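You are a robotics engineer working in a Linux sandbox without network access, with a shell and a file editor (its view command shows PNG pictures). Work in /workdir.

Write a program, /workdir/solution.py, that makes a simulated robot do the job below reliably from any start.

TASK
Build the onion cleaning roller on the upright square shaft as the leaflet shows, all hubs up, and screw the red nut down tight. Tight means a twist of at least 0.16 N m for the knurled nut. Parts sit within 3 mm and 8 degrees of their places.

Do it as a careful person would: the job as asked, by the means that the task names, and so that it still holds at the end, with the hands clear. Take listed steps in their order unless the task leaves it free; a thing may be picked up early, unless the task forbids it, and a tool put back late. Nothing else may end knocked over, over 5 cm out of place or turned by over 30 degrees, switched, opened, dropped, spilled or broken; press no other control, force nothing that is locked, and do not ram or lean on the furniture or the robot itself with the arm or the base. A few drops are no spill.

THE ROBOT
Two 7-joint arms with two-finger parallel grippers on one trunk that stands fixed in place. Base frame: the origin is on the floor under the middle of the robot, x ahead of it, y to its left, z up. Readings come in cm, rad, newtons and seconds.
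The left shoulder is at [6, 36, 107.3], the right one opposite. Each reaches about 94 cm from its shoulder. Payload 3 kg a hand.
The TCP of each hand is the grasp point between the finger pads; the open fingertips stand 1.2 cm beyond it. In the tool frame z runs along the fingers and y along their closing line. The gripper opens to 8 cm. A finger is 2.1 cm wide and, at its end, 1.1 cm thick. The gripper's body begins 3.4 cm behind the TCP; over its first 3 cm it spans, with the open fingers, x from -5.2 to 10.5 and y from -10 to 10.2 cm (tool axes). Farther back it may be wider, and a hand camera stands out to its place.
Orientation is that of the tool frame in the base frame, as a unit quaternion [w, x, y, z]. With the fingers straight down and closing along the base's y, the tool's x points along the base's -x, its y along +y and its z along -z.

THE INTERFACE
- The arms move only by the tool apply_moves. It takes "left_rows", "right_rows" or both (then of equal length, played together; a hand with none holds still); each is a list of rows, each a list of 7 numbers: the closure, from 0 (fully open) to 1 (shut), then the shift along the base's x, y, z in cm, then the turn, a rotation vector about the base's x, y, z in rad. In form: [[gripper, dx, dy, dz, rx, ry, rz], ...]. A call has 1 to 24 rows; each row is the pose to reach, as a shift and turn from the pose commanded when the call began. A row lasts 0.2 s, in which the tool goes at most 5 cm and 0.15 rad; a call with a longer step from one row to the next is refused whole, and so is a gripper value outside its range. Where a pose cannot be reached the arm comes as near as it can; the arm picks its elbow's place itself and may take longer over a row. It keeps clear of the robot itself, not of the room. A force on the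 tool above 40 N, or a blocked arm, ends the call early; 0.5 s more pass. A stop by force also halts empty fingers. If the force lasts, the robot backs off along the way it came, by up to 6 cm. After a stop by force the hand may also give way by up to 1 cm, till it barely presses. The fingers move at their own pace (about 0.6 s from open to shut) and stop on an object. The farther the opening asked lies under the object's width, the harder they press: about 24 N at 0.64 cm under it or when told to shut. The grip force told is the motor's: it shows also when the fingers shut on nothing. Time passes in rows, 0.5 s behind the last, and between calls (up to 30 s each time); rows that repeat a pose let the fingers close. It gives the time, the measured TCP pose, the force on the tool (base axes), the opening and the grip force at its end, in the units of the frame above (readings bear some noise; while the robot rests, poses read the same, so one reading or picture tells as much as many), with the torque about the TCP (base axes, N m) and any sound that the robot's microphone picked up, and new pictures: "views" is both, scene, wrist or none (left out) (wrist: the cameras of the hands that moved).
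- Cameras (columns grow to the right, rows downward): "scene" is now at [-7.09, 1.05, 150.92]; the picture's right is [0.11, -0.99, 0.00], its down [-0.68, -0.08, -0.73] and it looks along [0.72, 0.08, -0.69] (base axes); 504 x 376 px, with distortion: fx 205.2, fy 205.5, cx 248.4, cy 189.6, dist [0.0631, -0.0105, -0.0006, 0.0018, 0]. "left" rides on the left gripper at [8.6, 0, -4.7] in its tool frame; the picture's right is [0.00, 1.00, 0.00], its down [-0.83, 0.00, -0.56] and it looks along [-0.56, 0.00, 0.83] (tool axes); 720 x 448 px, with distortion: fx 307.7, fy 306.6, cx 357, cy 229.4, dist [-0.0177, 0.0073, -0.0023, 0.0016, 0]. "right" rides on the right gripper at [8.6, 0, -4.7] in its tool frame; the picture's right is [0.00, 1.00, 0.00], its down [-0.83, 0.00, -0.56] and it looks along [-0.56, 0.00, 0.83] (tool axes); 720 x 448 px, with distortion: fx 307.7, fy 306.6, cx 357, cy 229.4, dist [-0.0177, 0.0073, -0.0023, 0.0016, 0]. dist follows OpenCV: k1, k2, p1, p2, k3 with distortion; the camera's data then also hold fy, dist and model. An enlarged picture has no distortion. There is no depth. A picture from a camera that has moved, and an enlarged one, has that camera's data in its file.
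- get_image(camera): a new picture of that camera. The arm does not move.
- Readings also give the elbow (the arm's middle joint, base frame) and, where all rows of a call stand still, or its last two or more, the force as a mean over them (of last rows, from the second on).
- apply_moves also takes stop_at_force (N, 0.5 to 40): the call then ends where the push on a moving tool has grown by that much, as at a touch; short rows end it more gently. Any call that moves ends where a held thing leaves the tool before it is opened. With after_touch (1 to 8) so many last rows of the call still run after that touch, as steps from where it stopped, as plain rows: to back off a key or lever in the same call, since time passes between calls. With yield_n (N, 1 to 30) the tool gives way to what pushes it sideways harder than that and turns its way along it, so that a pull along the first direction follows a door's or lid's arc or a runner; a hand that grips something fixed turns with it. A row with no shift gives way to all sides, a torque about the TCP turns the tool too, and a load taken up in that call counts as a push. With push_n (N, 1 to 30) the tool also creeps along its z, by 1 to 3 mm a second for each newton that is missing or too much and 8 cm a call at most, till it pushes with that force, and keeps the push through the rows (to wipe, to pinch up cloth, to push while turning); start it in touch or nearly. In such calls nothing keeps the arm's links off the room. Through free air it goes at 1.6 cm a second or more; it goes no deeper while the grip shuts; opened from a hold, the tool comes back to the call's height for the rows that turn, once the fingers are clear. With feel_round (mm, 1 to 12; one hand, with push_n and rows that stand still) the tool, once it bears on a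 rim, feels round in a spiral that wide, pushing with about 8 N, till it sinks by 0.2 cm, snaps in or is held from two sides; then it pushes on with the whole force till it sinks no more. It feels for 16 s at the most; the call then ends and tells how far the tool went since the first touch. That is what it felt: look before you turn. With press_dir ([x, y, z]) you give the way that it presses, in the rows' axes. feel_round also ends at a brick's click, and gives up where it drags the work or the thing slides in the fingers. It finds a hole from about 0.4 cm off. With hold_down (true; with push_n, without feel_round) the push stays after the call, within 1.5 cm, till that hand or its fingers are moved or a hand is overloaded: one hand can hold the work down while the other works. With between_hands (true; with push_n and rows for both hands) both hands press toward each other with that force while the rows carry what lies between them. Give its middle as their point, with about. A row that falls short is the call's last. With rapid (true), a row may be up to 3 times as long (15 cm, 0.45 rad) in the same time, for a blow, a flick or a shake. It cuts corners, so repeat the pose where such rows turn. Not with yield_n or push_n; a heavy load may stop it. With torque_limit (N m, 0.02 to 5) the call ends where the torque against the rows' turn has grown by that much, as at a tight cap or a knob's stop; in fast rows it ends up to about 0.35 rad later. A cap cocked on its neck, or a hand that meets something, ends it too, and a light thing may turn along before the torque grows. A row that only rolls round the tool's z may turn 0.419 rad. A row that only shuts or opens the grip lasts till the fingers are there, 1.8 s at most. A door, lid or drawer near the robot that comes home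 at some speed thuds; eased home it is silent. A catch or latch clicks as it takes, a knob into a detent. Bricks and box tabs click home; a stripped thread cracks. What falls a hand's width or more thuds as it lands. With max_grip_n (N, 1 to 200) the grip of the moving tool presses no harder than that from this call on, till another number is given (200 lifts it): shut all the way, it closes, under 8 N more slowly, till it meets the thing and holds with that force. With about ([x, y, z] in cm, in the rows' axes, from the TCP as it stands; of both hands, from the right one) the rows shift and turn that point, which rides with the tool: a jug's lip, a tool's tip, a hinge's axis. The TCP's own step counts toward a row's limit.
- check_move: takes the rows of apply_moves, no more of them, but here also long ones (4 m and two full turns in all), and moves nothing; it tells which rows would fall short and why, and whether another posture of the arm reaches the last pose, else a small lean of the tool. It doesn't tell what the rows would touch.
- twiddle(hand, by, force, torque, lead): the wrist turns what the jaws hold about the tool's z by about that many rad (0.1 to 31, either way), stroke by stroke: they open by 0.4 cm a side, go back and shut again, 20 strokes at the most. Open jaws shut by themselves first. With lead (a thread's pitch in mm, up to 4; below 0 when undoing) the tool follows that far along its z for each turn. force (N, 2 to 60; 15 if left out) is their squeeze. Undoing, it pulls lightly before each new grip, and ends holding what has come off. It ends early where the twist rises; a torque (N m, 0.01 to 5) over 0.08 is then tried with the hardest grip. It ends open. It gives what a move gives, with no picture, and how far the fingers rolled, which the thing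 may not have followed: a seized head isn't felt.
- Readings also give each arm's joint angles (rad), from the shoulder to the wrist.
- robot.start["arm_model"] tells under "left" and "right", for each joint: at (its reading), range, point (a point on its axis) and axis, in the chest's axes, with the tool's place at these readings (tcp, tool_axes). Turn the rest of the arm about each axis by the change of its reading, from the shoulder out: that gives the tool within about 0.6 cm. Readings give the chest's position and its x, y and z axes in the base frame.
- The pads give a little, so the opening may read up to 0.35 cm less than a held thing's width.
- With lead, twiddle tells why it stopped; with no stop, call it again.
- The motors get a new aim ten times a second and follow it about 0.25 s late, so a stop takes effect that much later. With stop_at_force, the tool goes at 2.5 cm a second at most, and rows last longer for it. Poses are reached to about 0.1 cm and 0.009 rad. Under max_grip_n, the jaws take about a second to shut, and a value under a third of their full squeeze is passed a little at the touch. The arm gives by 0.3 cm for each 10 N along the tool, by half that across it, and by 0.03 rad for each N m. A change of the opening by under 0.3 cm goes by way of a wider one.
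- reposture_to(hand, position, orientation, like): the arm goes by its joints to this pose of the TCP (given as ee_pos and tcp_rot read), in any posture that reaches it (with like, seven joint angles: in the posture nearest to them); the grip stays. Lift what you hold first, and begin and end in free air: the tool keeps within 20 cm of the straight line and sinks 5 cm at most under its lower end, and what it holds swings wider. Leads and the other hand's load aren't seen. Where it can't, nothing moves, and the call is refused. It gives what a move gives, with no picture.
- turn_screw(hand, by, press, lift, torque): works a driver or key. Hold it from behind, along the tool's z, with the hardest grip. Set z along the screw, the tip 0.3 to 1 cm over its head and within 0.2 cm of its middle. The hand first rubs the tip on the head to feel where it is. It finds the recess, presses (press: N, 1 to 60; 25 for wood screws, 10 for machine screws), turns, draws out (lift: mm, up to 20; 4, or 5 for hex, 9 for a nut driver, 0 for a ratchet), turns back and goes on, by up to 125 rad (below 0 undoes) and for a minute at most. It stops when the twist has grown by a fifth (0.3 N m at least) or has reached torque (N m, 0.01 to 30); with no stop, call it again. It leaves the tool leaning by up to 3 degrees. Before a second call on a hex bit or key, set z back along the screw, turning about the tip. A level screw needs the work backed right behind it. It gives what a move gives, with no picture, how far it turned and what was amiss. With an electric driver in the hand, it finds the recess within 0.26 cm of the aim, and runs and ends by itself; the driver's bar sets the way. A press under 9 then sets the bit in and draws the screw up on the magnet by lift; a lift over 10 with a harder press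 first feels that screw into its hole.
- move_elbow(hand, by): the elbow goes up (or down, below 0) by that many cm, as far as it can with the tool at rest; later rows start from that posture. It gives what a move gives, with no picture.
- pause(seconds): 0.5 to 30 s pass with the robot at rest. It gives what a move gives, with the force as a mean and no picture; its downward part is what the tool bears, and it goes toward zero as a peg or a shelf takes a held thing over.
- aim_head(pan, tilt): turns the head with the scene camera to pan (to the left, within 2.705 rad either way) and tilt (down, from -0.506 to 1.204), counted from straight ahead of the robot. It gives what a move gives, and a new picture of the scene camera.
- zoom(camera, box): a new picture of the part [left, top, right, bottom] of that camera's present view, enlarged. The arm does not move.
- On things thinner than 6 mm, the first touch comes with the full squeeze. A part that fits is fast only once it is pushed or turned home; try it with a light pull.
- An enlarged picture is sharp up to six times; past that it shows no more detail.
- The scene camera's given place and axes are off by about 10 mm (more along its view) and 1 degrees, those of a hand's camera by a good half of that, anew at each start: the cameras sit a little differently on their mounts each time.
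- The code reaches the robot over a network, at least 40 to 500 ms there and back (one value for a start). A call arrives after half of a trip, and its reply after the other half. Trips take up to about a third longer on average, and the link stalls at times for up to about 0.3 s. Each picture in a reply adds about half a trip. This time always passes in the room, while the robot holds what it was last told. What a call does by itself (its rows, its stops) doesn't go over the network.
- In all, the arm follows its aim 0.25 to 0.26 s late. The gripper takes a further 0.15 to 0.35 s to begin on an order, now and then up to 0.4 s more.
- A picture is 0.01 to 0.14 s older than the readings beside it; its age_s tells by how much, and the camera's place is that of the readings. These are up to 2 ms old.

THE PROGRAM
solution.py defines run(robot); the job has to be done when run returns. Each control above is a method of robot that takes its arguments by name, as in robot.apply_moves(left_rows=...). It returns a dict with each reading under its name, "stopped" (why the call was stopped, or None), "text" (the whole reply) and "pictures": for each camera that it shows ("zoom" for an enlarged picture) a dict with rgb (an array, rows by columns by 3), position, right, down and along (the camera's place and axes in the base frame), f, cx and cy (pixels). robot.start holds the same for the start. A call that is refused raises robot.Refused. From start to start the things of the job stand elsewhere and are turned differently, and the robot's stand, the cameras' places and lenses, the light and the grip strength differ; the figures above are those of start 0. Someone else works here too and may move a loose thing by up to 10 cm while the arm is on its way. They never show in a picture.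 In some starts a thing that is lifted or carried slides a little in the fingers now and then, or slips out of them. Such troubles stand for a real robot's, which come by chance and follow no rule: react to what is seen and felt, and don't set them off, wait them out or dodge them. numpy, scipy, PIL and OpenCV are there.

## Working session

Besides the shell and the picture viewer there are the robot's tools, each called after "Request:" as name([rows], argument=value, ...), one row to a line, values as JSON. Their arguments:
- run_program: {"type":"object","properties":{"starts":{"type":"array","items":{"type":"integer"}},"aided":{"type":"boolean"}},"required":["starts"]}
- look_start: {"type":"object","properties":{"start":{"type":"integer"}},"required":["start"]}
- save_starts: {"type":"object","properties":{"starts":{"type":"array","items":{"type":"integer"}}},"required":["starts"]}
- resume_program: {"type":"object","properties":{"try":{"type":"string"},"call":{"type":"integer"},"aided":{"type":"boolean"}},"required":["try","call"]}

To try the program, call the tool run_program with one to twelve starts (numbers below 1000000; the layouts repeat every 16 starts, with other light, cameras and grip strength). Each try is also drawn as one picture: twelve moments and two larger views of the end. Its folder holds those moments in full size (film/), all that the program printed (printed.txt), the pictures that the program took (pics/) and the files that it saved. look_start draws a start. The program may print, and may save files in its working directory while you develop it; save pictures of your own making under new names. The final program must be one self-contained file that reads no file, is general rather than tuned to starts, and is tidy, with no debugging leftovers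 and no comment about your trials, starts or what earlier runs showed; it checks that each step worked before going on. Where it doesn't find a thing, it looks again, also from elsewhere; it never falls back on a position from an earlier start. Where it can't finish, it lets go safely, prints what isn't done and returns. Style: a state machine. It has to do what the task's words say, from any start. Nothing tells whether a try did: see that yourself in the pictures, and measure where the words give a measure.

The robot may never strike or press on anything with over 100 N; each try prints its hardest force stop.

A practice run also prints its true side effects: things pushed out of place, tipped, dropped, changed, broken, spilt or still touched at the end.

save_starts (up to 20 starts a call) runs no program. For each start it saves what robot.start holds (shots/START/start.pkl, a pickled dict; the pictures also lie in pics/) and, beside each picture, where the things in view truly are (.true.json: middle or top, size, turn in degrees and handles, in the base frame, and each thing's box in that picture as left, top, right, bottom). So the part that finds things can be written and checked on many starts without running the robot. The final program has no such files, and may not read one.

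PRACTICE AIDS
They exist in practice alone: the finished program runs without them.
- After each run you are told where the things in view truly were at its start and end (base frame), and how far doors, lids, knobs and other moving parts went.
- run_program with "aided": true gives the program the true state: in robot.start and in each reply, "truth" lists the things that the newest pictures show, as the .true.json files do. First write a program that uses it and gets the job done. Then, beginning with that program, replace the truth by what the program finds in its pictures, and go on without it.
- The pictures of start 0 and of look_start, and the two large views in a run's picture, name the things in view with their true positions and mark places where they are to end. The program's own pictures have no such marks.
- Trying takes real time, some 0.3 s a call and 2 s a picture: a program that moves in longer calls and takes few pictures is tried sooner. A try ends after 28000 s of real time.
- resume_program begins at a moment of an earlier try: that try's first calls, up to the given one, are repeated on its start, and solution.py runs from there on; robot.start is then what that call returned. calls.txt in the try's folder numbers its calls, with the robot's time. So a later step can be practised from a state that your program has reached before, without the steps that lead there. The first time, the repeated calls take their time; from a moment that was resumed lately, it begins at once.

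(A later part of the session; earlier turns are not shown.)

```bash
cd /workdir; cat src/10_base.py src/20_parts.py
```

```text
"""Builds the onion cleaning roller on its shaft and screws the knurled nut down.

The hand cameras are calibrated on the four screws of the shaft's base plate. Each part is
then found, gripped from above, measured in the fingers, threaded on the shaft and let go to
slide home. Lengths are in cm, angles in rad, all in the robot's base frame.
"""
from collections import Counter
from contextlib import suppress
from copy import copy
from dataclasses import dataclass
from enum import Enum, auto
from itertools import islice

import cv2
import numpy as np
from scipy.optimize import least_squares
from scipy.spatial.transform import Rotation


# ----------------------------------------------------------------------------- the kit

@dataclass(frozen=True)
class Kind:
    """A kind of part; heights count from its underside."""
    name: str
    colour: str
    radius: float
    height: float
    grip_radius: float
    shoulder: float     # the fingertips stay above this height
    waist: float        # the height of the outline that is seen from above
    face: float         # the radius at which its top face shows its colour
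    square: bool        # whether its bore is square


BEARING = Kind("ball bearing", "red", 2.1, 1.2, 2.1, 0.0, 1.2, 1.5, False)
FLANGE = Kind("end flange", "dark", 2.9, 1.3, 1.5, 0.33, 0.3, 1.3, True)
BLUE = Kind("blue star", "blue", 4.1, 1.8, 1.6, 0.8, 0.9, 1.3, True)
YELLOW = Kind("yellow star", "yellow", 4.1, 1.8, 1.6, 0.8, 0.9, 1.3, True)
SPACER = Kind("white spacer", "pale", 1.5, 1.1, 1.5, 0.0, 1.0, 1.3, False)
PULLEY = Kind("drive pulley", "yellow", 2.6, 1.6, 2.6, 0.0, 1.1, 1.9, True)
NUT = Kind("knurled nut", "red", 1.6, 1.6, 1.6, 0.3, 1.1, 1.0, False)
STARS = (BLUE, YELLOW)
STEPS = (BEARING, FLANGE, BLUE, SPACER, YELLOW, SPACER, BLUE, SPACER, YELLOW, SPACER, BLUE,
         FLANGE, BEARING, SPACER, PULLEY, NUT)

# The base plate and its shaft; heights count from the table.
PLATE_HALF, PLATE_TOP = 5.4, 1.0
SCREW_HALF, SCREW_TOP = 4.2, 1.25
SEAT, SQUARE_TOP, STUD_TOP = 2.4, 22.9, 24.9
THREAD_PITCH_MM, TWIST, SQUEEZE = 1.25, 0.23, 25
WORK_AREA = (20.0, 34.0)    # how far from the table's middle a part may reach, in depth and sideways
CORNERS = np.array([[1, 1, 0], [-1, 1, 0], [-1, -1, 0], [1, -1, 0]], float)

# The leaflet's board, and its drawings as (across, up the board, +1 yellow or -1 blue).
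BOARD_WIDTH, BOARD_LENGTH, BOARD_LEAN = 42.0, 30.4, np.radians(30)
DRAWINGS = ((-16.2, 4.5, 1), (14.0, 4.0, 1), (12.1, 4.0, -1), (15.9, 4.0, -1), (-16.3, 8.5, 1),
            (-8.1, 10.7, -1), (-8.1, 8.4, 1), (-0.2, 8.4, -1), (-16.2, 17.4, 1), (-16.2, 14.9, -1),
            (-8.2, 15.3, 1), (-0.1, 17.4, -1), (-0.1, 15.0, 1), (7.9, 15.3, -1), (15.9, 17.4, 1),
            (15.9, 14.9, -1), (7.9, 24.0, -1), (15.9, 21.7, -1))

# The gripper, in its tool frame.
FINGERTIP, FINGER_HALF, PALM, OPENING = 1.2, 1.05, 3.4, 8.0
CAMERA_PLACE = np.array([8.58, 0.0, -4.66])
CAMERA_AXES = np.array([[0, 1, 0], [-0.8267, 0, -0.5626], [-0.5626, 0, 0.8267]]).T
MOUNT_PLAY = np.array([2.5, 2.5, 3.5, 0.05, 0.05, 0.05])    # the most that a camera may be off its place
DOWN = np.diag([-1.0, 1.0, -1.0])
UP = np.array([0.0, 0.0, 1.0])
HANDS = ("left", "right")
PLAIN_POSTURE = [0.0, -0.2, 0.0, 2.1, 0.0, 1.3, 0.0]


# ----------------------------------------------------------------------------- geometry

def turn(vector):
    """Rotation matrices of rotation vectors."""
    vector = np.asarray(vector, float)
    flat = Rotation.from_rotvec(vector.reshape(-1, 3)).as_matrix()
    return flat.reshape(vector.shape[:-1] + (3, 3))


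def turn_z(angle):
    return turn(np.multiply.outer(angle, UP))


def rotation_vector(matrix):
    flat = Rotation.from_matrix(matrix.reshape(-1, 3, 3)).as_rotvec()
    return flat.reshape(matrix.shape[:-2] + (3,))


def wrap(angle, period=2 * np.pi):
    return (angle + period / 2) % period - period / 2


def tool_axes(pose):
    """Tool axes of poses (x, y, z, yaw, roll, lean); a positive lean raises the camera."""
    angles = np.asarray(pose, float)[..., 3:]
    flat = Rotation.from_euler("ZXY", angles.reshape(-1, 3)).as_matrix() @ DOWN
    return flat.reshape(angles.shape[:-1] + (3, 3))


def leaning(yaws, leans):
    """Tool axes with these yaws and leans, and no roll."""
    return turn_z(yaws) @ turn(np.outer(leans, [0, 1, 0])) @ DOWN


def pose_of(position, axes, yaw):
    """Poses of these places and tool axes, wound to lie within half a turn of a yaw."""
    angles = Rotation.from_matrix(axes @ DOWN).as_euler("ZXY")
    angles[..., 0] = yaw + wrap(angles[..., 0] - yaw)
    return np.concatenate([position, angles], -1)


def raised(pose, by):
    return pose + np.r_[0, 0, by, 0, 0, 0]


def apart(poses, others):
    """How far poses lie apart, with a turn counted as the arc that it sweeps at 8 cm."""
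    return np.linalg.norm((poses - others) * [1, 1, 1, 8, 8, 8], axis=-1)


def level_grid(centre, half, step):
    """Points of a level square, rows along x and columns along y."""
    ticks = np.arange(-round(half / step), round(half / step) + 1) * step
    x, y = np.meshgrid(ticks, ticks, indexing="ij")
    return np.asarray(centre, float) + np.stack([x, y, 0 * x], -1)


def ramp(value, low, high):
    return np.clip((value - low) / (high - low), 0, 1).astype(np.float32)


def ring_mean(image, inner, outer, step):
    """The mean of a map over a ring round each of its points."""
    reach = int(outer / step) + 1
    radius = np.hypot(*np.mgrid[-reach:reach + 1, -reach:reach + 1]) * step
    kernel = ramp(radius, inner - step / 2, inner + step / 2) * ramp(radius, outer + step / 2,
                                                                     outer - step / 2)
    return cv2.filter2D(image, -1, kernel / kernel.sum(), borderType=cv2.BORDER_CONSTANT)


def sectors(image, radius, step):
    """What a map holds at a radius from each of its points, in twelve directions."""
    angles = np.arange(12) * np.pi / 6
    shifts = np.c_[np.cos(angles), np.sin(angles)] * radius / step
    return np.array([cv2.warpAffine(image, np.c_[np.eye(2), shift], image.shape[1::-1]) for shift in shifts])


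def peak(score):
    return np.unravel_index(np.argmax(score), score.shape)


# ----------------------------------------------------------------------------- pictures

class View:
    """A picture with its camera; mount is the camera's shift and turn from its given place."""

    def __init__(self, picture, mount=np.zeros(6)):
        self.picture = picture
        self.log = np.log(np.asarray(picture["rgb"], np.float32) + 10)
        axes = np.array([picture["right"], picture["down"], picture["along"]], float).T
        self.given_axes = Rotation.from_matrix(axes).as_matrix()
        self.given_place = np.array(picture["position"], float)
        self.focal = np.array([picture["f"], picture.get("fy", picture["f"])], float)
        self.middle = np.array([picture["cx"], picture["cy"]], float)
        self.size = np.array(self.log.shape[1::-1])
        self.remount(mount)

    def remount(self, mount):
        self.place = self.given_place + self.given_axes @ mount[:3]
        self.axes = self.given_axes @ turn(mount[3:])

    def tool(self):
        """The TCP and the tool's axes of the hand that took the picture."""
        axes = Rotation.from_matrix(self.given_axes @ CAMERA_AXES.T).as_matrix()
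        return self.given_place - axes @ CAMERA_PLACE, axes

    def fingers(self, opening):
        """The pixels that the hand's own fingers cover."""
        tcp, axes = self.tool()
        mask = np.zeros(self.log.shape[:2], np.uint8)
        profile = ((-0.05, 1.3), (1.3, 1.3), (3.0, -3.0), (0.1, -3.0))
        for side in (-1, 1):
            corners = np.array([(x, side * (opening / 2 + y), z) for x in (-1.1, 1.1) for y, z in profile])
            pixels = self.project(tcp + corners @ axes.T).astype(np.int32)
            cv2.fillConvexPoly(mask, cv2.convexHull(pixels), 1)
        return mask > 0

    def project(self, points):
        local = (points - self.place) @ self.axes
        flat = np.clip(local[..., :2] / np.maximum(local[..., 2:], 1e-3), -1.7, 1.7)
        if self.picture.get("dist") is not None:
            k1, k2, p1, p2, k3 = self.picture["dist"]
            x, y = flat[..., 0], flat[..., 1]
            r = x * x + y * y
            gain = 1 + r * (k1 + r * (k2 + r * k3))
            flat = np.stack([x * gain + 2 * p1 * x * y + p2 * (r + 2 * x * x),
                             y * gain + p1 * (r + 2 * y * y) + 2 * p2 * x * y], -1)
        return flat * self.focal + self.middle

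    def shows(self, points):
        pixel = self.project(points)
        return np.all((pixel >= 1) & (pixel <= self.size - 2), -1)

    def sample(self, points, image=None):
        """The picture's log colours, or a map of the same size, at a 2-D array of points."""
        pixel = self.project(points).astype(np.float32)
        return cv2.remap(self.log if image is None else image, pixel, None, cv2.INTER_LINEAR)

    def tint(self, window):
        """Log colours against the median of their surroundings."""
        rgb = np.ascontiguousarray(self.picture["rgb"], np.uint8)
        return self.log - np.log(cv2.medianBlur(rgb, window | 1).astype(np.float32) + 10)


def tealness(tint):
    red, green, blue = np.moveaxis(tint, -1, 0)
    return ramp(green - red, 0.12, 0.24) * ramp(np.abs(blue - green - 0.05), 0.3, 0.18)


def yellowness(tint):
    return (tint[..., 0] + tint[..., 1]) / 2 - tint[..., 2]


def find_plate(views):
    """The rough middle of the teal base plate's top, or None."""
    step, best, found = 0.5, 0.6, None
    maps = [tealness(view.tint(view.size[0] // 5)) for view in views]
    for height in np.arange(56.0, 96.0, 2.0):
        grid = level_grid([55, 0, height], 75, step)
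        score = 0
        for view, teal in zip(views, maps):
            flat = view.sample(grid, teal)
            score = score + np.maximum(ring_mean(flat, 3.2, 5.2, step) - ring_mean(flat, 8, 10, step)
                                       - ring_mean(flat, 0, 2.3, step) / 2 - 0.3, 0)
        if score.max() > best:
            best, found = score.max(), grid[peak(score)]
    return found


def find_screws(view, middle):
    """Pixels of three or four of the base plate's screws, each with its direction from the middle."""
    step = 0.035
    grid = level_grid(middle, 9.5, step)
    flat, shown = view.sample(grid), view.shows(grid)
    radius = np.linalg.norm(grid - middle, axis=-1)
    zones = shown & (radius > 8), shown & (np.abs(radius - 4.1) < 0.9)
    if min(zone.sum() for zone in zones) < 2000:
        return []
    green, grey = cv2.GaussianBlur(flat[..., 1] - flat[..., 0], (0, 0), 2), flat.mean(-1)
    table, plate = (np.median(green[zone]) for zone in zones)
    teal = ramp((green - table) / max(plate - table, 0.05), 0.25, 0.45) * shown
    socket = ring_mean(grey, 0.3, 0.46, step) - ring_mean(grey, 0, 0.22, step)
    socket *= cv2.dilate(np.uint8(ring_mean(teal, 0.65, 0.95, step) > 0.75), np.ones((9, 9)))
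    spots = []
    while socket.max() > 0.15 and len(spots) < 4:
        offset = np.linalg.norm(grid - grid[peak(socket)], axis=-1)
        weight = np.maximum(socket - 0.7 * socket.max(), 0) * (offset < 0.4)
        spots.append(np.einsum("ij,ijk->k", weight, grid) / weight.sum())
        socket *= offset > 6
    if len(spots) < 3:
        return []
    diagonal = max(((one, other) for one in spots for other in spots),
                   key=lambda pair: np.linalg.norm(pair[0] - pair[1]))
    arms = spots - np.mean(diagonal, 0)
    if np.abs(np.linalg.norm(arms, axis=1) / (SCREW_HALF * np.sqrt(2)) - 1).max() > 0.18:
        return []
    away = middle - view.place
    along, beside, _ = (arms @ turn_z(np.arctan2(away[1], away[0]))).T
    clear = (along < 0) | (np.abs(beside) > 1.9)    # not half hidden by the shaft
    return [(np.arctan2(arms[index, 1], arms[index, 0]), view.project(spots[index]))
            for index in np.flatnonzero(clear)]


def calibrate(sightings, middle):
    """Fits a camera's mount to its (view, screws) of the plate.

    Returns the mount, the middle of the screws, the plate's yaw and the misfit in pixels.
    """
    yaw = wrap(sightings[0][1][0][0] - np.pi / 4, np.pi / 2)

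    def misfit(guess):
        errors = []
        for view, screws in sightings:
            view.remount(guess[:6])
            index = [round((angle - yaw - np.pi / 4) / (np.pi / 2)) % 4 for angle, _ in screws]
            points = guess[6:9] + (CORNERS[index] * SCREW_HALF) @ turn_z(guess[9]).T
            error = view.project(points) - [pixel for _, pixel in screws]
            errors.extend((error - 0.8 * error.mean(0)).ravel())    # the arm's own error is common
        return np.r_[errors, guess[:6] / MOUNT_PLAY * 0.8]

    first = least_squares(misfit, np.r_[np.zeros(6), middle, yaw])
    fit = least_squares(misfit, first.x, loss="cauchy", f_scale=0.4)
    return fit.x[:6], fit.x[6:9], fit.x[9], np.median(np.abs(fit.fun[:-6]))


def board_points(board, across, up):
    """Points on the leaflet's board; board is the middle of its foot and the yaw it leans to."""
    back = np.array([np.cos(board[3]), np.sin(board[3]), 0])
    slope = back * np.sin(BOARD_LEAN) + UP * np.cos(BOARD_LEAN)
    return board[:3] + np.multiply.outer(across, np.cross(back, UP)) + np.multiply.outer(up, slope)


def find_board(views, foot, near=None):
    """Where the leaflet stands, by the blue and yellow of its drawings; near is an earlier guess."""
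    maps = [np.clip(cv2.GaussianBlur(yellowness(view.tint(41)), (0, 0), 1.5), -0.2, 0.2) / 0.2
            for view in views]
    if near is None:
        step, grid, yaws = 0.5, level_grid(foot, 70, 0.5), np.radians(np.arange(0, 360, 1.5))
    else:
        step, grid = 0.25, level_grid(np.r_[near[:2], foot[2]], 30, 0.25)
        yaws = near[3] + np.radians(np.arange(-6, 6.1, 0.75))
    layers = {}
    for _, up, _ in DRAWINGS:
        points = grid + UP * up * np.cos(BOARD_LEAN)
        layers[up] = (sum(view.sample(points, tint) for view, tint in zip(views, maps))
                      / np.maximum(sum(view.shows(points) for view in views), 2)).astype(np.float32)
    best, found = 0.2 * len(DRAWINGS), near
    for yaw in yaws:
        score = 0
        for across, up, sign in DRAWINGS:
            shift = board_points(np.r_[0, 0, 0, yaw], across, up) / step
            warp = np.array([[1, 0, -shift[1]], [0, 1, -shift[0]]])
            score = score + sign * cv2.warpAffine(layers[up], warp, grid.shape[:2])
        if score.max() > best:
            best, found = score.max(), np.r_[grid[peak(score)], yaw]
    return found
# ----------------------------------------------------------------------------- finding parts

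@dataclass(eq=False)
class Part:
    """A loose part; place is the middle of its lower face. Its axes are known once it is measured."""
    kind: Kind
    place: np.ndarray
    score: float = 0.0
    axes: np.ndarray = None

    @property
    def axis(self):
        return UP if self.axes is None else self.axes[:, 2]

    @property
    def hub_down(self):
        return self.axis[2] < 0

    @property
    def tilt(self):
        """The turn by which it lies off the level."""
        return turn(np.cross(UP, self.axis) * np.sign(self.axis[2]))

    def lies_like(self, other):
        return np.linalg.norm(self.place - other.place) < 0.8 and self.axis @ other.axis > np.cos(0.1)


def colour_maps(tint):
    """How much each point has each colour of the kit, from its log colours against the table's."""
    bright, yellow = tint.mean(-1), yellowness(tint)
    red = tint[..., 0] - tint[..., 1]
    plain = ramp(np.abs(yellow), 0.3, 0.15) * ramp(np.abs(red), 0.22, 0.12)
    return {
        "blue": ramp(-yellow, 0.25, 0.5),
        "yellow": ramp(yellow, 0.3, 0.55) * ramp(red / np.maximum(yellow, 0.1), 0.9, 0.6),
        "red": ramp(red, 0.15, 0.35) * ramp(red / np.maximum(yellow, 0.1), 0.7, 1.1),
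        "dark": ramp(-bright, 0.3, 0.55) * ramp(np.abs(yellow), 0.4, 0.25) * ramp(red, 0.3, 0.2),
        "pale": plain * ramp(bright, -0.55, -0.35),
    }


def table_colour(view, centre):
    """The table's log colour round a point, or the picture's own where that is out of view."""
    points = level_grid(centre, 13, 0.5)
    colours = view.sample(points)[view.shows(points) & (np.abs(points - centre).max(-1) > 6.2)]
    if len(colours) < 40:
        colours = view.log[::4, ::4].reshape(-1, 3)
    return np.median(colours[colours.mean(1) >= np.percentile(colours.mean(1), 40)], 0)


def part_scores(tint, shown, step):
    """For each kind, a map of how well a part with its middle at each point fits the colours."""
    bright = tint.mean(-1)
    dim = np.where(shown, -bright, np.median(-bright[shown]) if shown.any() else 0)
    shade = cv2.medianBlur(np.uint8(np.clip(dim, 0, 0.35) * 500), int(13 / step) | 1) / np.float32(500)
    maps = {name: value * shown for name, value in colour_maps(tint + shade[..., None]).items()}

    def mean(name, inner, outer):
        return ring_mean(maps[name], inner, outer, step)

    def alone(radius):
        return ramp(mean("pale", radius + 0.7, radius + 1.4), 0.3, 0.6)

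    def star(colour):
        arms = mean(colour, 2.9, 3.7)
        return ((mean(colour, 1.1, 2.3) - mean(colour, 4.6, 5.4) - mean(colour, 0, 0.4) / 8)
                * ramp(arms, 0.12, 0.25) * ramp(arms, 0.95, 0.8) * alone(4.1))

    inside, on, outside = (sectors(bright, radius, step) for radius in (0.6, 1.25, 2.0))
    white_ring = np.sort(on - (inside + outside) / 2, 0)[1:7].mean(0)
    rim = sectors(tint, 3.35, step) - sectors(tint, 2.45, step)
    grey_disc = (cv2.blur(np.sort(np.abs(rim).max(-1), 0)[1:5].mean(0), (3, 3))
                 * ramp(np.median(rim.mean(-1), 0), 0.1, 0.25)
                 * ramp(ring_mean(colour_maps(tint - 0.18)["dark"] * shown, 1.2, 2.7, step), 0.6, 0.9))
    return {
        BLUE: star("blue"),
        YELLOW: star("yellow"),
        PULLEY: (mean("yellow", 1.2, 2.4) - 2.5 * mean("yellow", 3.1, 3.9)) * alone(2.6),
        FLANGE: np.maximum((mean("dark", 0, 3.0) - mean("dark", 3.3, 4.0)) * alone(2.9), 2.8 * grey_disc),
        NUT: (mean("red", 0.55, 1.3) - 2 * mean("red", 1.9, 2.6)) * alone(1.6),
        BEARING: 1.2 * (mean("red", 1.35, 1.7) - 1.5 * mean("red", 0, 1.0)
                        - mean("red", 2.3, 3.0)) * alone(2.1),
        SPACER: (white_ring / (np.abs(white_ring) + 0.06) * alone(1.5)
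                 * ramp(mean("pale", 1.05, 1.45), 0.6, 0.9)),
    }


def find_parts(view, room, centre, half, opening):
    """The loose parts that a picture shows on the table within half of centre."""
    step = 0.15
    grid = level_grid(np.r_[centre[:2], room.table + 1.2], half + 6, step)
    tint = view.sample(grid) - table_colour(view, room.inward(centre, 5))
    shown = (view.shows(grid) & ~room.hidden(view.place, grid)
             & (view.sample(grid, np.uint8(view.fingers(opening))) == 0))
    found = []
    for kind, score in part_scores(tint, shown, step).items():
        while score.max() > 0.62:
            spot = grid[peak(score)]
            place = spot + (spot - view.place) * (1.2 - kind.waist) / (view.place[2] - spot[2])
            if np.abs(place - centre)[:2].max() < half:
                found.append(Part(kind, np.r_[place[:2], room.table], score.max()))
            score = score * (np.linalg.norm(grid - spot, axis=-1) > 1.6 * kind.radius)
    return distinct(found)


def distinct(parts, older=()):
    """The best of each group of sightings that would overlap; older ones give way to all others."""
    kept = []
    for part in [*sorted(parts, key=lambda part: -part.score), *older]:
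        if all(np.linalg.norm(part.place - other.place) > 0.6 * (part.kind.radius + other.kind.radius)
               for other in kept):
            kept.append(part)
    return kept


def colour_share(view, room, kind, place):
    """How much of the near side of its top face has the part's colour, were it at this place."""
    toward = view.place - place
    angles = np.arctan2(toward[1], toward[0]) + np.linspace(-1.6, 1.6, 21)
    ring = place + np.c_[kind.face * np.cos(angles), kind.face * np.sin(angles), kind.height + 0 * angles]
    tint = view.sample(ring[None]) - table_colour(view, room.foot)
    return colour_maps(tint)[kind.colour].mean()


# ----------------------------------------------------------------------------- measuring parts

STAR_ARM = np.array([(0.92, -1.76), (1.68, -2.15), (2.61, -2.40), (3.46, -2.27), (3.65, -2.07),
                     (3.61, -1.85), (2.77, -1.60), (2.22, -1.30), (1.80, -0.91)])


def edge(corners, height, face, hole=False, spacing=0.22):
    """Rows of point, tangent, face normal and wall normal along an anticlockwise level outline."""
    rows = []
    for start, end in zip(corners[:-1], corners[1:]):
        length = np.linalg.norm(end - start)
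        along = (end - start) / length
        wall = np.zeros(2) if hole else np.array([along[1], -along[0]])
        count = max(1, round(length / spacing))
        for share in (np.arange(count) + 0.5) / count:
            rows.append([np.r_[start + share * (end - start), height], np.r_[along, 0],
                         face * UP, np.r_[wall, 0]])
    return rows


def circle(radius, height, face, hole=False):
    angles = np.linspace(0, 2 * np.pi, 41)
    return edge(radius * np.c_[np.cos(angles), np.sin(angles)], height, face, hole, spacing=9)


def square_hole(height):
    corners = CORNERS[[0, 1, 2, 3, 0], :2] * 0.765
    return edge(corners, height, 1, True, 0.11) + edge(corners, 0, -1, True, 0.11)


def star_edges():
    rows = square_hole(1.8) + circle(1.575, 1.8, 1)
    for angle in np.arange(8) * np.pi / 4:
        arm = STAR_ARM @ turn_z(angle)[:2, :2].T
        rows += edge(arm, 0.8, 1, spacing=0.5) + edge(arm, 0, -1, spacing=0.5)
    return rows


OUTLINES = {kind: np.array(rows, np.float32) for kind, rows in {
    BEARING: (circle(2.02, 1.2, 1) + circle(2.04, 0, -1) + circle(1.75, 1.2, 1, True)
              + circle(1.26, 1.2, 1, True) + circle(1.04, 1.2, 1, True)),
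    FLANGE: square_hole(1.3) + circle(1.5, 1.3, 1) + circle(2.88, 0.33, 1) + circle(2.87, 0, -1),
    BLUE: star_edges(),
    YELLOW: star_edges(),
    SPACER: circle(1.46, 1.1, 1) + circle(1.45, 0, -1) + circle(1.04, 1.1, 1, True),
    PULLEY: square_hole(1.6) + circle(2.56, 1.6, 1) + circle(2.55, 0, -1),
    NUT: circle(1.49, 1.6, 1) + circle(1.48, 0.5, -1) + circle(0.42, 1.6, 1, True),
}.items()}


def edge_map(view, blur, hidden):
    """The picture's edge tensor at a blur in pixels, scaled to steps of log colour."""
    smooth = cv2.GaussianBlur(view.log, (0, 0), blur)
    scale = np.hypot(blur, 1.2) * 2.5 / 8
    across, down = (cv2.Sobel(smooth, -1, *order) * scale for order in ((1, 0), (0, 1)))
    tensor = np.stack([(across * across - down * down).mean(-1), (2 * across * down).mean(-1)], -1)
    return (tensor * (~hidden)[..., None]).astype(np.float32)


def edge_scores(view, tensor, kind, places, axes):
    """How well the outline lies on the picture's edges, for many poses of a part."""
    eye = np.einsum("nji,nj->ni", axes, view.place - places).astype(np.float32)
    point, tangent, face, wall = np.moveaxis(OUTLINES[kind], 1, 0)
    visible = np.zeros((len(places), len(point)), bool)
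    for normal in (face, wall):
        visible |= eye @ normal.T > np.sum(point * normal, -1) + 0.1
    to_world = np.swapaxes(axes, 1, 2)
    pixel = view.project(point @ to_world + places[:, None])
    along = view.project((point + 0.02 * tangent) @ to_world + places[:, None]) - pixel
    along /= np.linalg.norm(along, axis=-1, keepdims=True) + 1e-9
    value = cv2.remap(tensor, pixel.astype(np.float32), None, cv2.INTER_LINEAR)
    step = np.sqrt(np.maximum(value[..., 0] * (along[..., 1] ** 2 - along[..., 0] ** 2)
                              - value[..., 1] * 2 * along[..., 0] * along[..., 1], 0))
    return np.sum(step / (step + 0.12) * visible, 1) / np.maximum(visible.sum(1), 1)


def fit_part(view, kind, place, axes, spread, frame=np.eye(3), hidden=None):
    """Finds a part's pose near a guess by laying its outline on the picture's edges.

    spread bounds the shifts along the frame's axes, the tilts about its x and y and the spin
    about the part's own axis. Returns the middle of its underside, its axes and the score.
    """
    random = np.random.default_rng(0)
    spread = np.asarray(spread, float) * np.r_[np.ones(5), kind.square]
    hidden = np.zeros(view.log.shape[:2], bool) if hidden is None else hidden
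    pixels_per_cm = view.focal[0] / np.linalg.norm(view.place - place)
    middle = place + axes[:, 2] * kind.height / 2

    def poses(guesses):
        turned = turn(guesses[:, 3:5] @ frame[:, :2].T) @ axes @ turn_z(guesses[:, 5])
        return middle + guesses[:, :3] @ frame.T - turned[:, :, 2] * kind.height / 2, turned

    guesses = random.uniform(-1, 1, (4000, 6)) * spread
    for blur in (0.1, 0.08, 0.06, 0.045, 0.035, 0.028, 0.022, 0.018, 0.015, 0.015, 0.015, 0.015):
        tensor = edge_map(view, max(blur * pixels_per_cm, 0.7), hidden)
        scores = edge_scores(view, tensor, kind, *poses(guesses))
        best = guesses[np.argsort(-scores)[:40]]
        pick = random.integers(0, 40, (3, 500))
        jitter = random.normal(0, blur, (500, 6)) * [0.5, 0.5, 0.5, 0.25, 0.25, 0.3]
        stride = (best[pick[1]] - best[pick[2]]) * random.uniform(0, 0.7, (500, 1))
        guesses = np.r_[best, best[pick[0] // 2] + stride + jitter]
        guesses[:, :5] = np.clip(guesses[:, :5], -spread[:5], spread[:5])
        guesses[:, 5] *= kind.square
    places, turned = poses(best[:1])
    return places[0], turned[0], scores.max()


def measure_loose(view, room, part, hidden):
    """Measures a loose part: flat and hub up or, after a fall, propped on something or hub down.

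    Tells whether its outline was found.
    """
    kind, spot, fits = part.kind, room.floor_under(part.place), []
    crowded = room.clutter_distance(spot + UP / 2, part) < kind.radius
    for axes in (np.eye(3), DOWN) if kind in (FLANGE, *STARS) else (np.eye(3),):
        flipped = kind.height * (axes is DOWN)
        for lift, play, tilt in ((0.0, 0.9, 0.0), (0.6, 1.2, 0.4)):
            place, turned, score = fit_part(view, kind, spot + UP * (lift + flipped), axes,
                                            (play, play, lift, tilt, tilt, np.pi / 4), hidden=hidden)
            doubt = 0.04 * lift + 0.11 * (axes is DOWN)     # the rarer lays have to fit clearly better
            fits.append((score - doubt, score, place + flipped * turned[:, 2], turned))
            _, score, part.place, part.axes = max(fits, key=lambda fit: fit[0])
            if score > 0.52 and (lift or not crowded):
                return True
    return False
```

```bash
cd /workdir; cat src/30_arm.py src/40_plan.py src/50_hand.py
```

```text
# ----------------------------------------------------------------------------- the room and the arms

def box_distance(points, half):
    """Distance from points, given in a box's own frame, to the box."""
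    beyond = np.abs(points) - half
    return np.linalg.norm(np.maximum(beyond, 0), axis=-1) + np.minimum(beyond.max(-1), 0)


def post_distance(points, foot, radius, height):
    """Distance from points to an upright cylinder."""
    local = points - foot
    return box_distance(np.stack([np.hypot(local[..., 0], local[..., 1]), local[..., 2]], -1),
                        np.array([radius, height]))


class Room:
    """What is known of the table: the shaft with its stack, the leaflet and the loose parts."""

    def __init__(self, foot, board):
        self.foot = foot
        self.yaw = board[3]
        self.board = board
        self.stack = SEAT
        self.stack_radius = 2.9
        self.parts = []

    @property
    def table(self):
        return self.foot[2]

    @property
    def axes(self):
        """The table's axes: those of the base plate, with the first pointing at the leaflet."""
        return turn_z(self.board[3] + wrap(self.yaw - self.board[3], np.pi / 2))

    @property
    def back(self):
        """The level direction from the table's front to its back."""
        return self.axes[:, 0]

    @property
    def middle(self):
        return self.foot + 8 * self.back

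    def inward(self, point, by):
        """A point moved toward the table's middle."""
        offset = self.middle - point
        return point + offset * by / max(np.linalg.norm(offset), by)

    def on_shaft(self, height):
        return self.foot + UP * height

    def floor_under(self, place):
        """The point under a place: on the base plate, or else on the table."""
        on_plate = np.abs((place - self.foot) @ turn_z(self.yaw))[:2].max() < PLATE_HALF - 0.2
        return np.r_[place[:2], self.table + PLATE_TOP * on_plate]

    def board_frame(self):
        origin = board_points(self.board, 0.0, 0.0)
        across, up = (board_points(self.board, *unit) - origin for unit in np.eye(2))
        return origin + up * BOARD_LENGTH / 2, np.c_[across, up, np.cross(across, up)]

    def fixture_distance(self, points):
        """Distance from points to the shaft and what is on it."""
        return np.minimum(post_distance(points, self.foot, 1.0, STUD_TOP),
                          post_distance(points, self.foot, self.stack_radius, self.stack))

    def board_distance(self, points):
        """Distance from points to the leaflet, and to the wall taken to stand close behind it."""
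        middle, axes = self.board_frame()
        half = np.array([BOARD_WIDTH / 2, BOARD_LENGTH / 2, 0.3])
        behind = (points - self.board[:3]) @ self.back
        return np.minimum(box_distance((points - middle) @ axes + [0, 0, 0.3], half), 23 - behind)

    def clutter_distance(self, points, but=None):
        """Distance from points to the base plate and the loose parts."""
        distance = box_distance((points - self.foot) @ turn_z(self.yaw),
                                np.array([PLATE_HALF, PLATE_HALF, SCREW_TOP]))
        for part in self.parts:
            if part is not but:
                distance = np.minimum(distance, post_distance(points, part.place, part.kind.radius,
                                                              part.kind.height))
        return distance

    def room_round(self, places, part):
        """The room to spare round the part, were it to lie at these places."""
        points = np.c_[places[:, :2], np.full(len(places), self.table + 0.5)]
        return np.minimum(self.clutter_distance(points, part), self.board_distance(points)) - part.kind.radius

    def can_slide(self, part, shift):
        """Whether a shift takes the part to a free place, by no tighter way and no nearer an edge."""
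        places = part.place + np.outer((0, 0.3, 0.65, 1), shift)
        spans = np.abs((places - self.middle) @ self.axes)[:, :2] + part.kind.radius
        spare = self.room_round(places, part) - 0.5
        return (spare[-1] > 0 and spare.min() > min(spare[0] - 0.01, 0)
                and np.all(spans <= np.maximum(spans[0], WORK_AREA)))

    def hidden(self, eye, points):
        """Which points near the table lie on the base plate, or behind the leaflet or the stack."""
        covered = np.abs((points - self.foot) @ turn_z(self.yaw))[..., :2].max(-1) < 2.5
        middle, axes = self.board_frame()
        start, end = (eye - middle) @ axes, (points - middle) @ axes
        share = start[2] / np.where(start[2] == end[..., 2], 1e-9, start[2] - end[..., 2])
        crossing = start[:2] + share[..., None] * (end[..., :2] - start[:2])
        covered |= ((share > 0) & (share < 1.03)
                    & np.all(np.abs(crossing) < [BOARD_WIDTH / 2, BOARD_LENGTH / 2 + 0.5], -1))
        for height in np.arange(SEAT, min(STUD_TOP + 0.5, eye[2] - self.table - 1), 0.7):
            share = (self.table + height - eye[2]) / (points[..., 2:] - eye[2])
            crossing = eye + share * (points - eye) - self.foot
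            radius = self.stack_radius + 0.3 if height < self.stack else 1.0
            covered |= np.hypot(crossing[..., 0], crossing[..., 1]) < radius
        return covered


# Balls (x, y, z, radius) that cover the hand, in the tool frame.
HAND_BALLS = np.array(
    [(x, y, z, 3) for x in (-2.4, 2.4) for y in np.linspace(-7.1, 7.1, 6) for z in (-6.4, -9)]
    + [(0, y, z, r) for side in (-1, 1) for y, z, r in ((8.8 * side, -4.8, 1.4), (8 * side, -7.6, 3),
                                                        (6 * side, -12.5, 3.2))]
    + [(8.8, 0, -6.2, 2.1), (6.3, 0, -7.2, 1.2), (0, 0, -13, 5), (0, 0, -19.7, 5.6), (0, 0, -23.7, 6)], float)
# Balls (along the wrist's axis, along the forearm, radius) that cover the forearm, from the wrist.
FOREARM_BALLS = np.array([(0, 0, 6), (4, 0, 6), (8.5, 0, 6.6), (9.5, -5, 4.8), (9, -8, 4.8),
                          (8.5, -11, 4.8), (8, -14, 5), (5, -18, 5.6), (0, -22, 6.3), (0, -28, 6.3)], float)


def finger_balls(opening):
    """Balls that cover both fingers."""
    one = [(x, 0.55, z, 0.55) for x in (-0.6, 0, 0.6) for z in (0.65, -0.2)]
    one += [(0, 1.0, -1.3, 1.2), (0, 1.5, -2.6, 1.4)]
    return np.array([(x, side * (y + opening / 2), z, r) for x, y, z, r in one for side in (-1, 1)])


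def part_balls(kind, place, axes):
    """Balls that cover a part with this pose."""
    angles = np.arange(8) * np.pi / 4
    ring = np.c_[np.cos(angles), np.sin(angles), 0 * angles] * (kind.radius - 0.9)
    return np.c_[place + (ring + UP * kind.height / 2) @ axes.T, np.full(8, 1.0)]


class Arm:
    """One arm's kinematics, for many postures at a time."""

    def __init__(self, start, hand):
        model = start["arm_model"][hand]
        chest, origin = np.array(start["chest axes"]).T, np.array(start["chest position"])
        self.inward = 1.0 if hand == "right" else -1.0
        self.zero, self.limits = np.array(model["at"]), np.array(model["range"])
        self.points = np.array(model["point"]) @ chest.T + origin
        self.axes = np.array(model["axis"]) @ chest.T
        self.axes /= np.linalg.norm(self.axes, axis=1, keepdims=True)
        self.tcp = chest @ model["tcp"] + origin
        self.tool = Rotation.from_matrix(chest @ np.array(model["tool_axes"]).T).as_matrix()
        self.shoulder = self.points[1]

    def forward(self, joints):
        """The TCP, the tool's axes, and each joint's point and axis."""
        turns = turn(self.axes * (joints - self.zero)[..., None])
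        rotation, shift = np.tile(np.eye(3), (len(joints), 1, 1)), np.zeros((len(joints), 3))
        points, axes = [], []
        for index, (point, axis) in enumerate(zip(self.points, self.axes)):
            points.append(rotation @ point + shift)
            axes.append(rotation @ axis)
            rotation = rotation @ turns[:, index]
            shift = points[-1] - rotation @ point
        return rotation @ self.tcp + shift, rotation @ self.tool, np.stack(points, 1), np.stack(axes, 1)

    def toward(self, joints, poses):
        """The least joint motion toward poses, as the arm itself moves."""
        tcp, tool, points, axes = self.forward(joints)
        jacobian = np.concatenate([np.cross(axes, tcp[:, None] - points) / 100, axes], -1)
        error = np.c_[(poses[:, :3] - tcp) / 100,
                      rotation_vector(tool_axes(poses) @ np.swapaxes(tool, 1, 2))]
        normal = np.swapaxes(jacobian, 1, 2) @ jacobian + 1e-5 * np.eye(6)
        change = (jacobian @ np.linalg.solve(normal, error[..., None]))[..., 0]
        return joints + change / np.maximum(np.abs(change).max(1, keepdims=True) / 0.4, 1)

    def balls(self, joints, in_hand):
        """Centres and radii of the balls that cover the arm; in_hand come first."""
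        tcp, tool, points, axes = self.forward(joints)
        hand = np.r_[in_hand, HAND_BALLS]
        forearm = points[:, 4] - points[:, 3]
        along = axes[:, 4] * np.sign(np.sum(axes[:, 4] * forearm, -1, keepdims=True))
        centres = [tcp[:, None] + hand[:, :3] @ np.swapaxes(tool, 1, 2),
                   points[:, 4, None] + FOREARM_BALLS[:, :1] * self.inward * axes[:, 5, None]
                   + FOREARM_BALLS[:, 1:2] * along[:, None],
                   points[:, 3, None] + np.array([[-6], [0], [6]]) * axes[:, 3, None]]
        return np.concatenate(centres, 1), np.r_[hand[:, 3], FOREARM_BALLS[:, 2], 6.5, 6.5, 6.5]

    def slack(self, joints, poses):
        """How far the postures are from the joints' ends and from a stretched arm, in rad."""
        tcp = self.forward(joints)[0]
        ends = np.minimum(joints - self.limits[:, 0], self.limits[:, 1] - joints).min(1)
        reached = np.linalg.norm(tcp - poses[:, :3], axis=1) < 0.8
        return np.where(reached, np.minimum(ends - 0.12, joints[:, 3] - 0.62), -1.0)
# ----------------------------------------------------------------------------- planning

TRAVEL = STUD_TOP + 5.5     # the TCP's height over the table when it crosses the shaft
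HOVER = 7.0                 # how far the hand stands off a part while it looks at it
FINGER_GAP = 0.7            # between each open finger and the part
LEANS = (0.0, 0.15, 0.3, 0.45, 0.6, 0.75)
ROLL = 0.72                 # the roll with which a fingertip reaches round a corner
RIM_LEAN = 0.85             # the lean at which a hub-down part is taken up
TIP_LEAN, TIP_HEIGHT = -1.15, 8.5       # the lean and the TCP's height at which it is let go


def leg(start, end, stride, swing):
    """Evenly spaced poses from start, left out, to end, with steps of at most stride and swing."""
    change = end - start
    yaw, roll, lean = np.moveaxis(np.abs(change[..., 3:]), -1, 0)
    steps = max(np.linalg.norm(change[..., :3], axis=-1).max() / stride,
                np.hypot(yaw + lean, roll).max() / swing, 1)
    return [start + change * share for share in np.linspace(0, 1, int(np.ceil(steps)) + 1)[1:]]


def backed_off(poses, by):
    """Poses drawn back along the tool's own axis."""
    shift = tool_axes(poses)[..., 2] * by
    return poses - np.concatenate([shift, 0 * shift], -1)


def aloft(poses, height):
    """Poses lifted straight up to a height, where they lie under it."""
    lifted = np.array(poses, float)
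    lifted[..., 2] = np.maximum(lifted[..., 2], height)
    return lifted


def grip_poses(part, yaws, leans):
    """Poses that hold a part by the fingertips, with their lowest corners just over its shoulder."""
    tools, across = part.tilt @ leaning(yaws, leans), -0.9 * leans
    height = 0.2 + (FINGER_HALF - np.abs(across)) * np.abs(np.sin(leans))
    points = part.place + np.outer(height + (0 if part.hub_down else part.kind.shoulder), part.tilt[:, 2])
    tip = np.c_[across, 0 * across, FINGERTIP + 0 * across]
    return pose_of(points - np.einsum("nij,nj->ni", tools, tip), tools, yaws)


def rim_poses(part, yaws):
    """Poses that hold a hub-down part by its rim: a flange across its middle, a star by two arms."""
    x, y = part.axes[:2, :2] @ STAR_ARM[4]
    yaws = yaws - wrap(yaws - np.arctan2(y, x), np.pi / 4)
    poses = grip_poses(part, yaws, np.full(len(yaws), RIM_LEAN))
    poses[:, :2] += np.c_[np.cos(yaws), np.sin(yaws)] * (2.6 if part.kind in STARS else -0.3)
    return poses


def as_held(part, pose):
    """The part's place and upright axes in the tool frame, once the fingers have squared it up."""
    tool = tool_axes(pose)
    axes = tool.T @ (part.tilt if part.axes is None or part.hub_down else part.axes)
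    return (part.place - pose[:3]) @ tool * [1, 0, 1], turn([axes[1, 2] / axes[2, 2], 0, 0]) @ axes


def drag_points(part, direction):
    """Where a fingertip may draw a part along: in its bore, or on a star's two foremost arms."""
    points = [part.tilt[:, 2] * (part.kind.height - 0.4)]
    if part.kind in STARS and not part.hub_down:
        arms = turn_z(np.arange(8) * np.pi / 4) @ [2.95, -2.0, part.kind.shoulder - 0.2] @ part.axes.T
        points.extend(arms[np.argsort(arms @ direction)[-2:]])
    return part.place + points


def touch_poses(point, yaws, roll, leans, sides):
    """Poses that set the edge of one open finger on a point; a roll dips that finger."""
    tools = tool_axes(np.c_[np.zeros((len(yaws), 3)), yaws, -roll * sides, leans])
    tip = np.c_[0.15 - FINGER_HALF + 0 * sides, sides * (OPENING / 2 + 0.55 * (1 + roll)),
                FINGERTIP + 0 * sides]
    return pose_of(point - np.einsum("nij,nj->ni", tools, tip), tools, yaws)


def viewpoints(points, yaws, tilts, aims, heights):
    """Poses whose camera, at heights over the points, sees them along aims in its own frame."""
    tools = turn(tilts) @ turn_z(yaws) @ DOWN
    rays = np.einsum("nij,nj->ni", tools @ CAMERA_AXES, aims)
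    places = points + rays * (heights / np.minimum(rays[:, 2], -0.1))[:, None] - tools @ CAMERA_PLACE
    return pose_of(places, tools, yaws)


def information(poses, points):
    """What seeing the points from each pose tells of the camera's mount and of their own place."""
    tools = tool_axes(poses)
    axes = tools @ CAMERA_AXES
    local = (points - (poses[:, :3] + tools @ CAMERA_PLACE)[:, None]) @ axes
    square = np.sum(local ** 2, -1)[..., None, None]
    across = (np.eye(3) - local[..., None] * local[..., None, :] / square) / np.sqrt(square)
    slopes = np.concatenate([across, np.cross(across, local[..., None, :]) / 10,
                             across @ np.swapaxes(axes, 1, 2)[:, None]], -1)
    return np.einsum("npij,npik->njk", slopes, slopes) / 3e-4 ** 2


def combinations(*choices):
    return tuple(grid.ravel() for grid in np.meshgrid(*choices))


class Rehearsal:
    """Plays many ways of one arm in thought, and drops those that are tight or out of reach."""

    def __init__(self, hand, room, idle, costs, board_gap):
        self.arm, self.room, self.idle, self.board_gap = hand.arm, room, idle, board_gap
        self.costs = np.array(costs, float)
        self.alive = np.arange(len(self.costs))
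        self.joints = np.tile(hand.joints, (len(self.costs), 1))
        self.ways = [np.tile(hand.pose, (len(self.costs), 1))]
        self.least = np.full(len(self.costs), 1.5)
        self.floors = None

    def clearance(self, joints, in_hand, part, on_shaft):
        """The room to spare round each of the arm's balls; part is the one that it may touch."""
        centres, radii = self.arm.balls(joints, in_hand)
        room, bulk = self.room, np.arange(len(radii)) >= len(in_hand)
        height = centres[..., 2] - room.table
        spare = np.where(bulk, height - 0.6, np.inf)
        spare = np.minimum(spare, room.board_distance(centres) - self.board_gap)
        spare = np.minimum(spare, np.linalg.norm(centres - self.idle, axis=-1) - 17)
        if not on_shaft:
            spare = np.minimum(spare, room.fixture_distance(centres) - 0.5)
        low = height - radii < 4
        spare[low] = np.minimum(spare[low], room.clutter_distance(centres[low], part) - 0.25)
        return spare - radii

    def margins(self, joints, poses, *what):
        return np.c_[self.clearance(joints, *what), 6 * self.arm.slack(joints, poses)]

    def go(self, poses, in_hand, part=None, on_shaft=False):
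        """Adds a straight leg to each way; no way may get tighter than the arm stands now."""
        start, end = self.ways[-1], np.broadcast_to(poses, self.ways[-1].shape)
        self.ways.append(end)
        if not len(self.alive) or np.abs(end - start).max() < 1e-6:
            return self
        what = in_hand, part, on_shaft
        if self.floors is None:
            self.floors = np.minimum(self.margins(self.joints[:1], start[:1], *what) - 0.1, 0)
        for step in leg(start, end, 3.5, 0.25):
            before, target = self.joints[self.alive], step[self.alive]
            joints = self.arm.toward(self.arm.toward(before, target), target)
            margins = self.margins(joints, target, *what)
            self.joints[self.alive] = joints
            self.costs[self.alive] += 0.15 * np.linalg.norm(joints - before, axis=1)
            self.least[self.alive] = np.minimum(self.least[self.alive], margins.min(1))
            self.alive = self.alive[np.all(margins > self.floors, 1)]
            if not len(self.alive):
                break
        return self

    def travel(self, poses, in_hand, part=None):
        """Adds a way to poses: straight where they are near, else over the shaft's height."""
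        start, height = self.ways[-1], self.room.table + TRAVEL
        near = (apart(poses, start) < 5)[:, None]
        self.go(np.where(near, start, aloft(start, height)), in_hand, part)
        self.go(np.where(near, start, aloft(poses, height)), in_hand, part)
        return self.go(poses, in_hand, part)

    def ranked(self):
        """The ways that are left, the cheapest first, each as its waypoints and its last posture."""
        for index in self.alive[np.argsort((self.costs - self.least)[self.alive])]:
            yield [poses[index] for poses in self.ways[1:]], self.joints[index]

    def best(self):
        """The waypoints of the cheapest way, or None."""
        return next((way for way, _ in self.ranked()), None)
# ----------------------------------------------------------------------------- one hand

class Hand:
    """Moves one hand and takes its pictures."""

    def __init__(self, robot, name):
        self.robot, self.name = robot, name
        self.arm = Arm(robot.start, name)
        self.mount = np.zeros(6)
        self.shaft = None       # the shaft's foot and yaw as this hand's camera measured them
        self.closure = 0.0
        self.pose = np.zeros(6)     # as commanded
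        self.read(robot.start)
        self.reset()

    def read(self, reply):
        w, x, y, z = reply[f"{self.name}_tcp_rot"]
        axes = Rotation.from_quat([x, y, z, w]).as_matrix()
        self.measured = pose_of(reply[f"{self.name}_ee_pos"], axes, self.pose[3])
        self.joints = np.array(reply[f"{self.name}_joint angles"], float)
        self.opening = reply[f"{self.name}_gripper_width"]
        self.stopped = reply.get("stopped") or ""

    def reset(self):
        """Takes the measured pose for the commanded one."""
        self.pose, self.readings = self.measured, 1

    def imagined(self, pose, joints):
        """This hand as it would stand at a pose, in a posture near the given one."""
        hand = copy(self)
        for _ in range(3):
            joints = self.arm.toward(joints[None], pose[None])[0]
        hand.pose, hand.joints = pose, joints
        return hand

    def yaws(self, step):
        """Yaws that span the range of the wrist's last joint."""
        sense = np.sign(self.arm.forward(self.joints[None])[3][0, 6, 2])
        middle = round(sense * (self.arm.limits[6].mean() - self.joints[6]) / step)
        return self.pose[3] + step * (middle + np.arange(-round(3.6 / step), round(3.6 / step) + 1))

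    def play(self, poses, **options):
        """Plays poses as rows; tells whether the last one was reached."""
        poses, start = np.array(poses), self.pose
        turns = rotation_vector(tool_axes(poses) @ tool_axes(start).T)
        rows = np.c_[np.full(len(poses), self.closure), poses[:, :3] - start[:3], turns]
        reply = self.robot.apply_moves(**{f"{self.name}_rows": rows.tolist()}, **options)
        self.pose = poses[-1]
        self.read(reply)
        reached = not self.stopped and apart(self.measured, self.pose) < 0.8
        if reached:     # the mean of the arm's small errors corrects what is taken to be commanded
            self.readings = min(self.readings + 1, 8)
            self.pose = self.pose + (self.measured - self.pose) / self.readings
        else:
            self.reset()
        if "row's line" in self.stopped:
            line = poses[-1] - start
            self.pose = start + line * ((self.measured - start)[:3] @ line[:3]) / (line[:3] @ line[:3])
        return reached

    def follow(self, waypoints, stride=4.0, **options):
        """Goes through the waypoints in straight legs; tells whether it got to the last one."""
        left = [pose for pose, before in zip(waypoints, [self.pose, *waypoints])
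                if apart(pose, before) > 0.05]
        while left:
            poses = []
            while left and len(poses) < 20:
                steps = leg(poses[-1] if poses else self.pose, left[0], stride, 0.135)
                if len(poses) + len(steps) <= 20:
                    steps.append(left.pop(0))
                poses = (poses + steps)[:20]
            poses += poses[-1:] * (0 if left or options else 2)     # lets the arm come to rest
            if not self.play(poses, **options):
                return False
        return True

    def unwind(self):
        """Brings the elbow back over the arm, with the tool staying where it is."""
        x, y, z, w = Rotation.from_matrix(tool_axes(self.pose)).as_quat()
        with suppress(self.robot.Refused):
            self.read(self.robot.reposture_to(hand=self.name, position=self.pose[:3].tolist(),
                                              orientation=[w, x, y, z], like=PLAIN_POSTURE))
            self.reset()

    def aim_fingers(self, opening):
        """Sets the opening for the moves that follow."""
        self.closure = float(np.clip(1 - opening / OPENING, 0, 1))

    def set_fingers(self, opening):
        self.aim_fingers(opening)
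        return self.play([self.pose])

    def look(self):
        return View(self.robot.get_image(camera=self.name)["pictures"][self.name], self.mount)

    def look_close(self, point, span):
        """An enlarged picture that shows span cm, top to bottom, round a point."""
        lens = self.robot.start["pictures"][self.name]
        size = np.array(np.shape(lens["rgb"])[1::-1])
        local = ((point - self.measured[:3]) @ tool_axes(self.measured) - CAMERA_PLACE) @ CAMERA_AXES
        local = (local - self.mount[:3]) @ turn(self.mount[3:])
        half = np.clip(span / 2 * lens["f"] / local[2], 38, size[1] / 2 - 2) * np.array([1.6, 1])
        middle = np.clip(local[:2] / local[2] * lens["f"] + [lens["cx"], lens["cy"]], half, size - half)
        box = np.r_[middle - half, middle + half].tolist()
        return View(self.robot.zoom(camera=self.name, box=box)["pictures"]["zoom"], self.mount)
```

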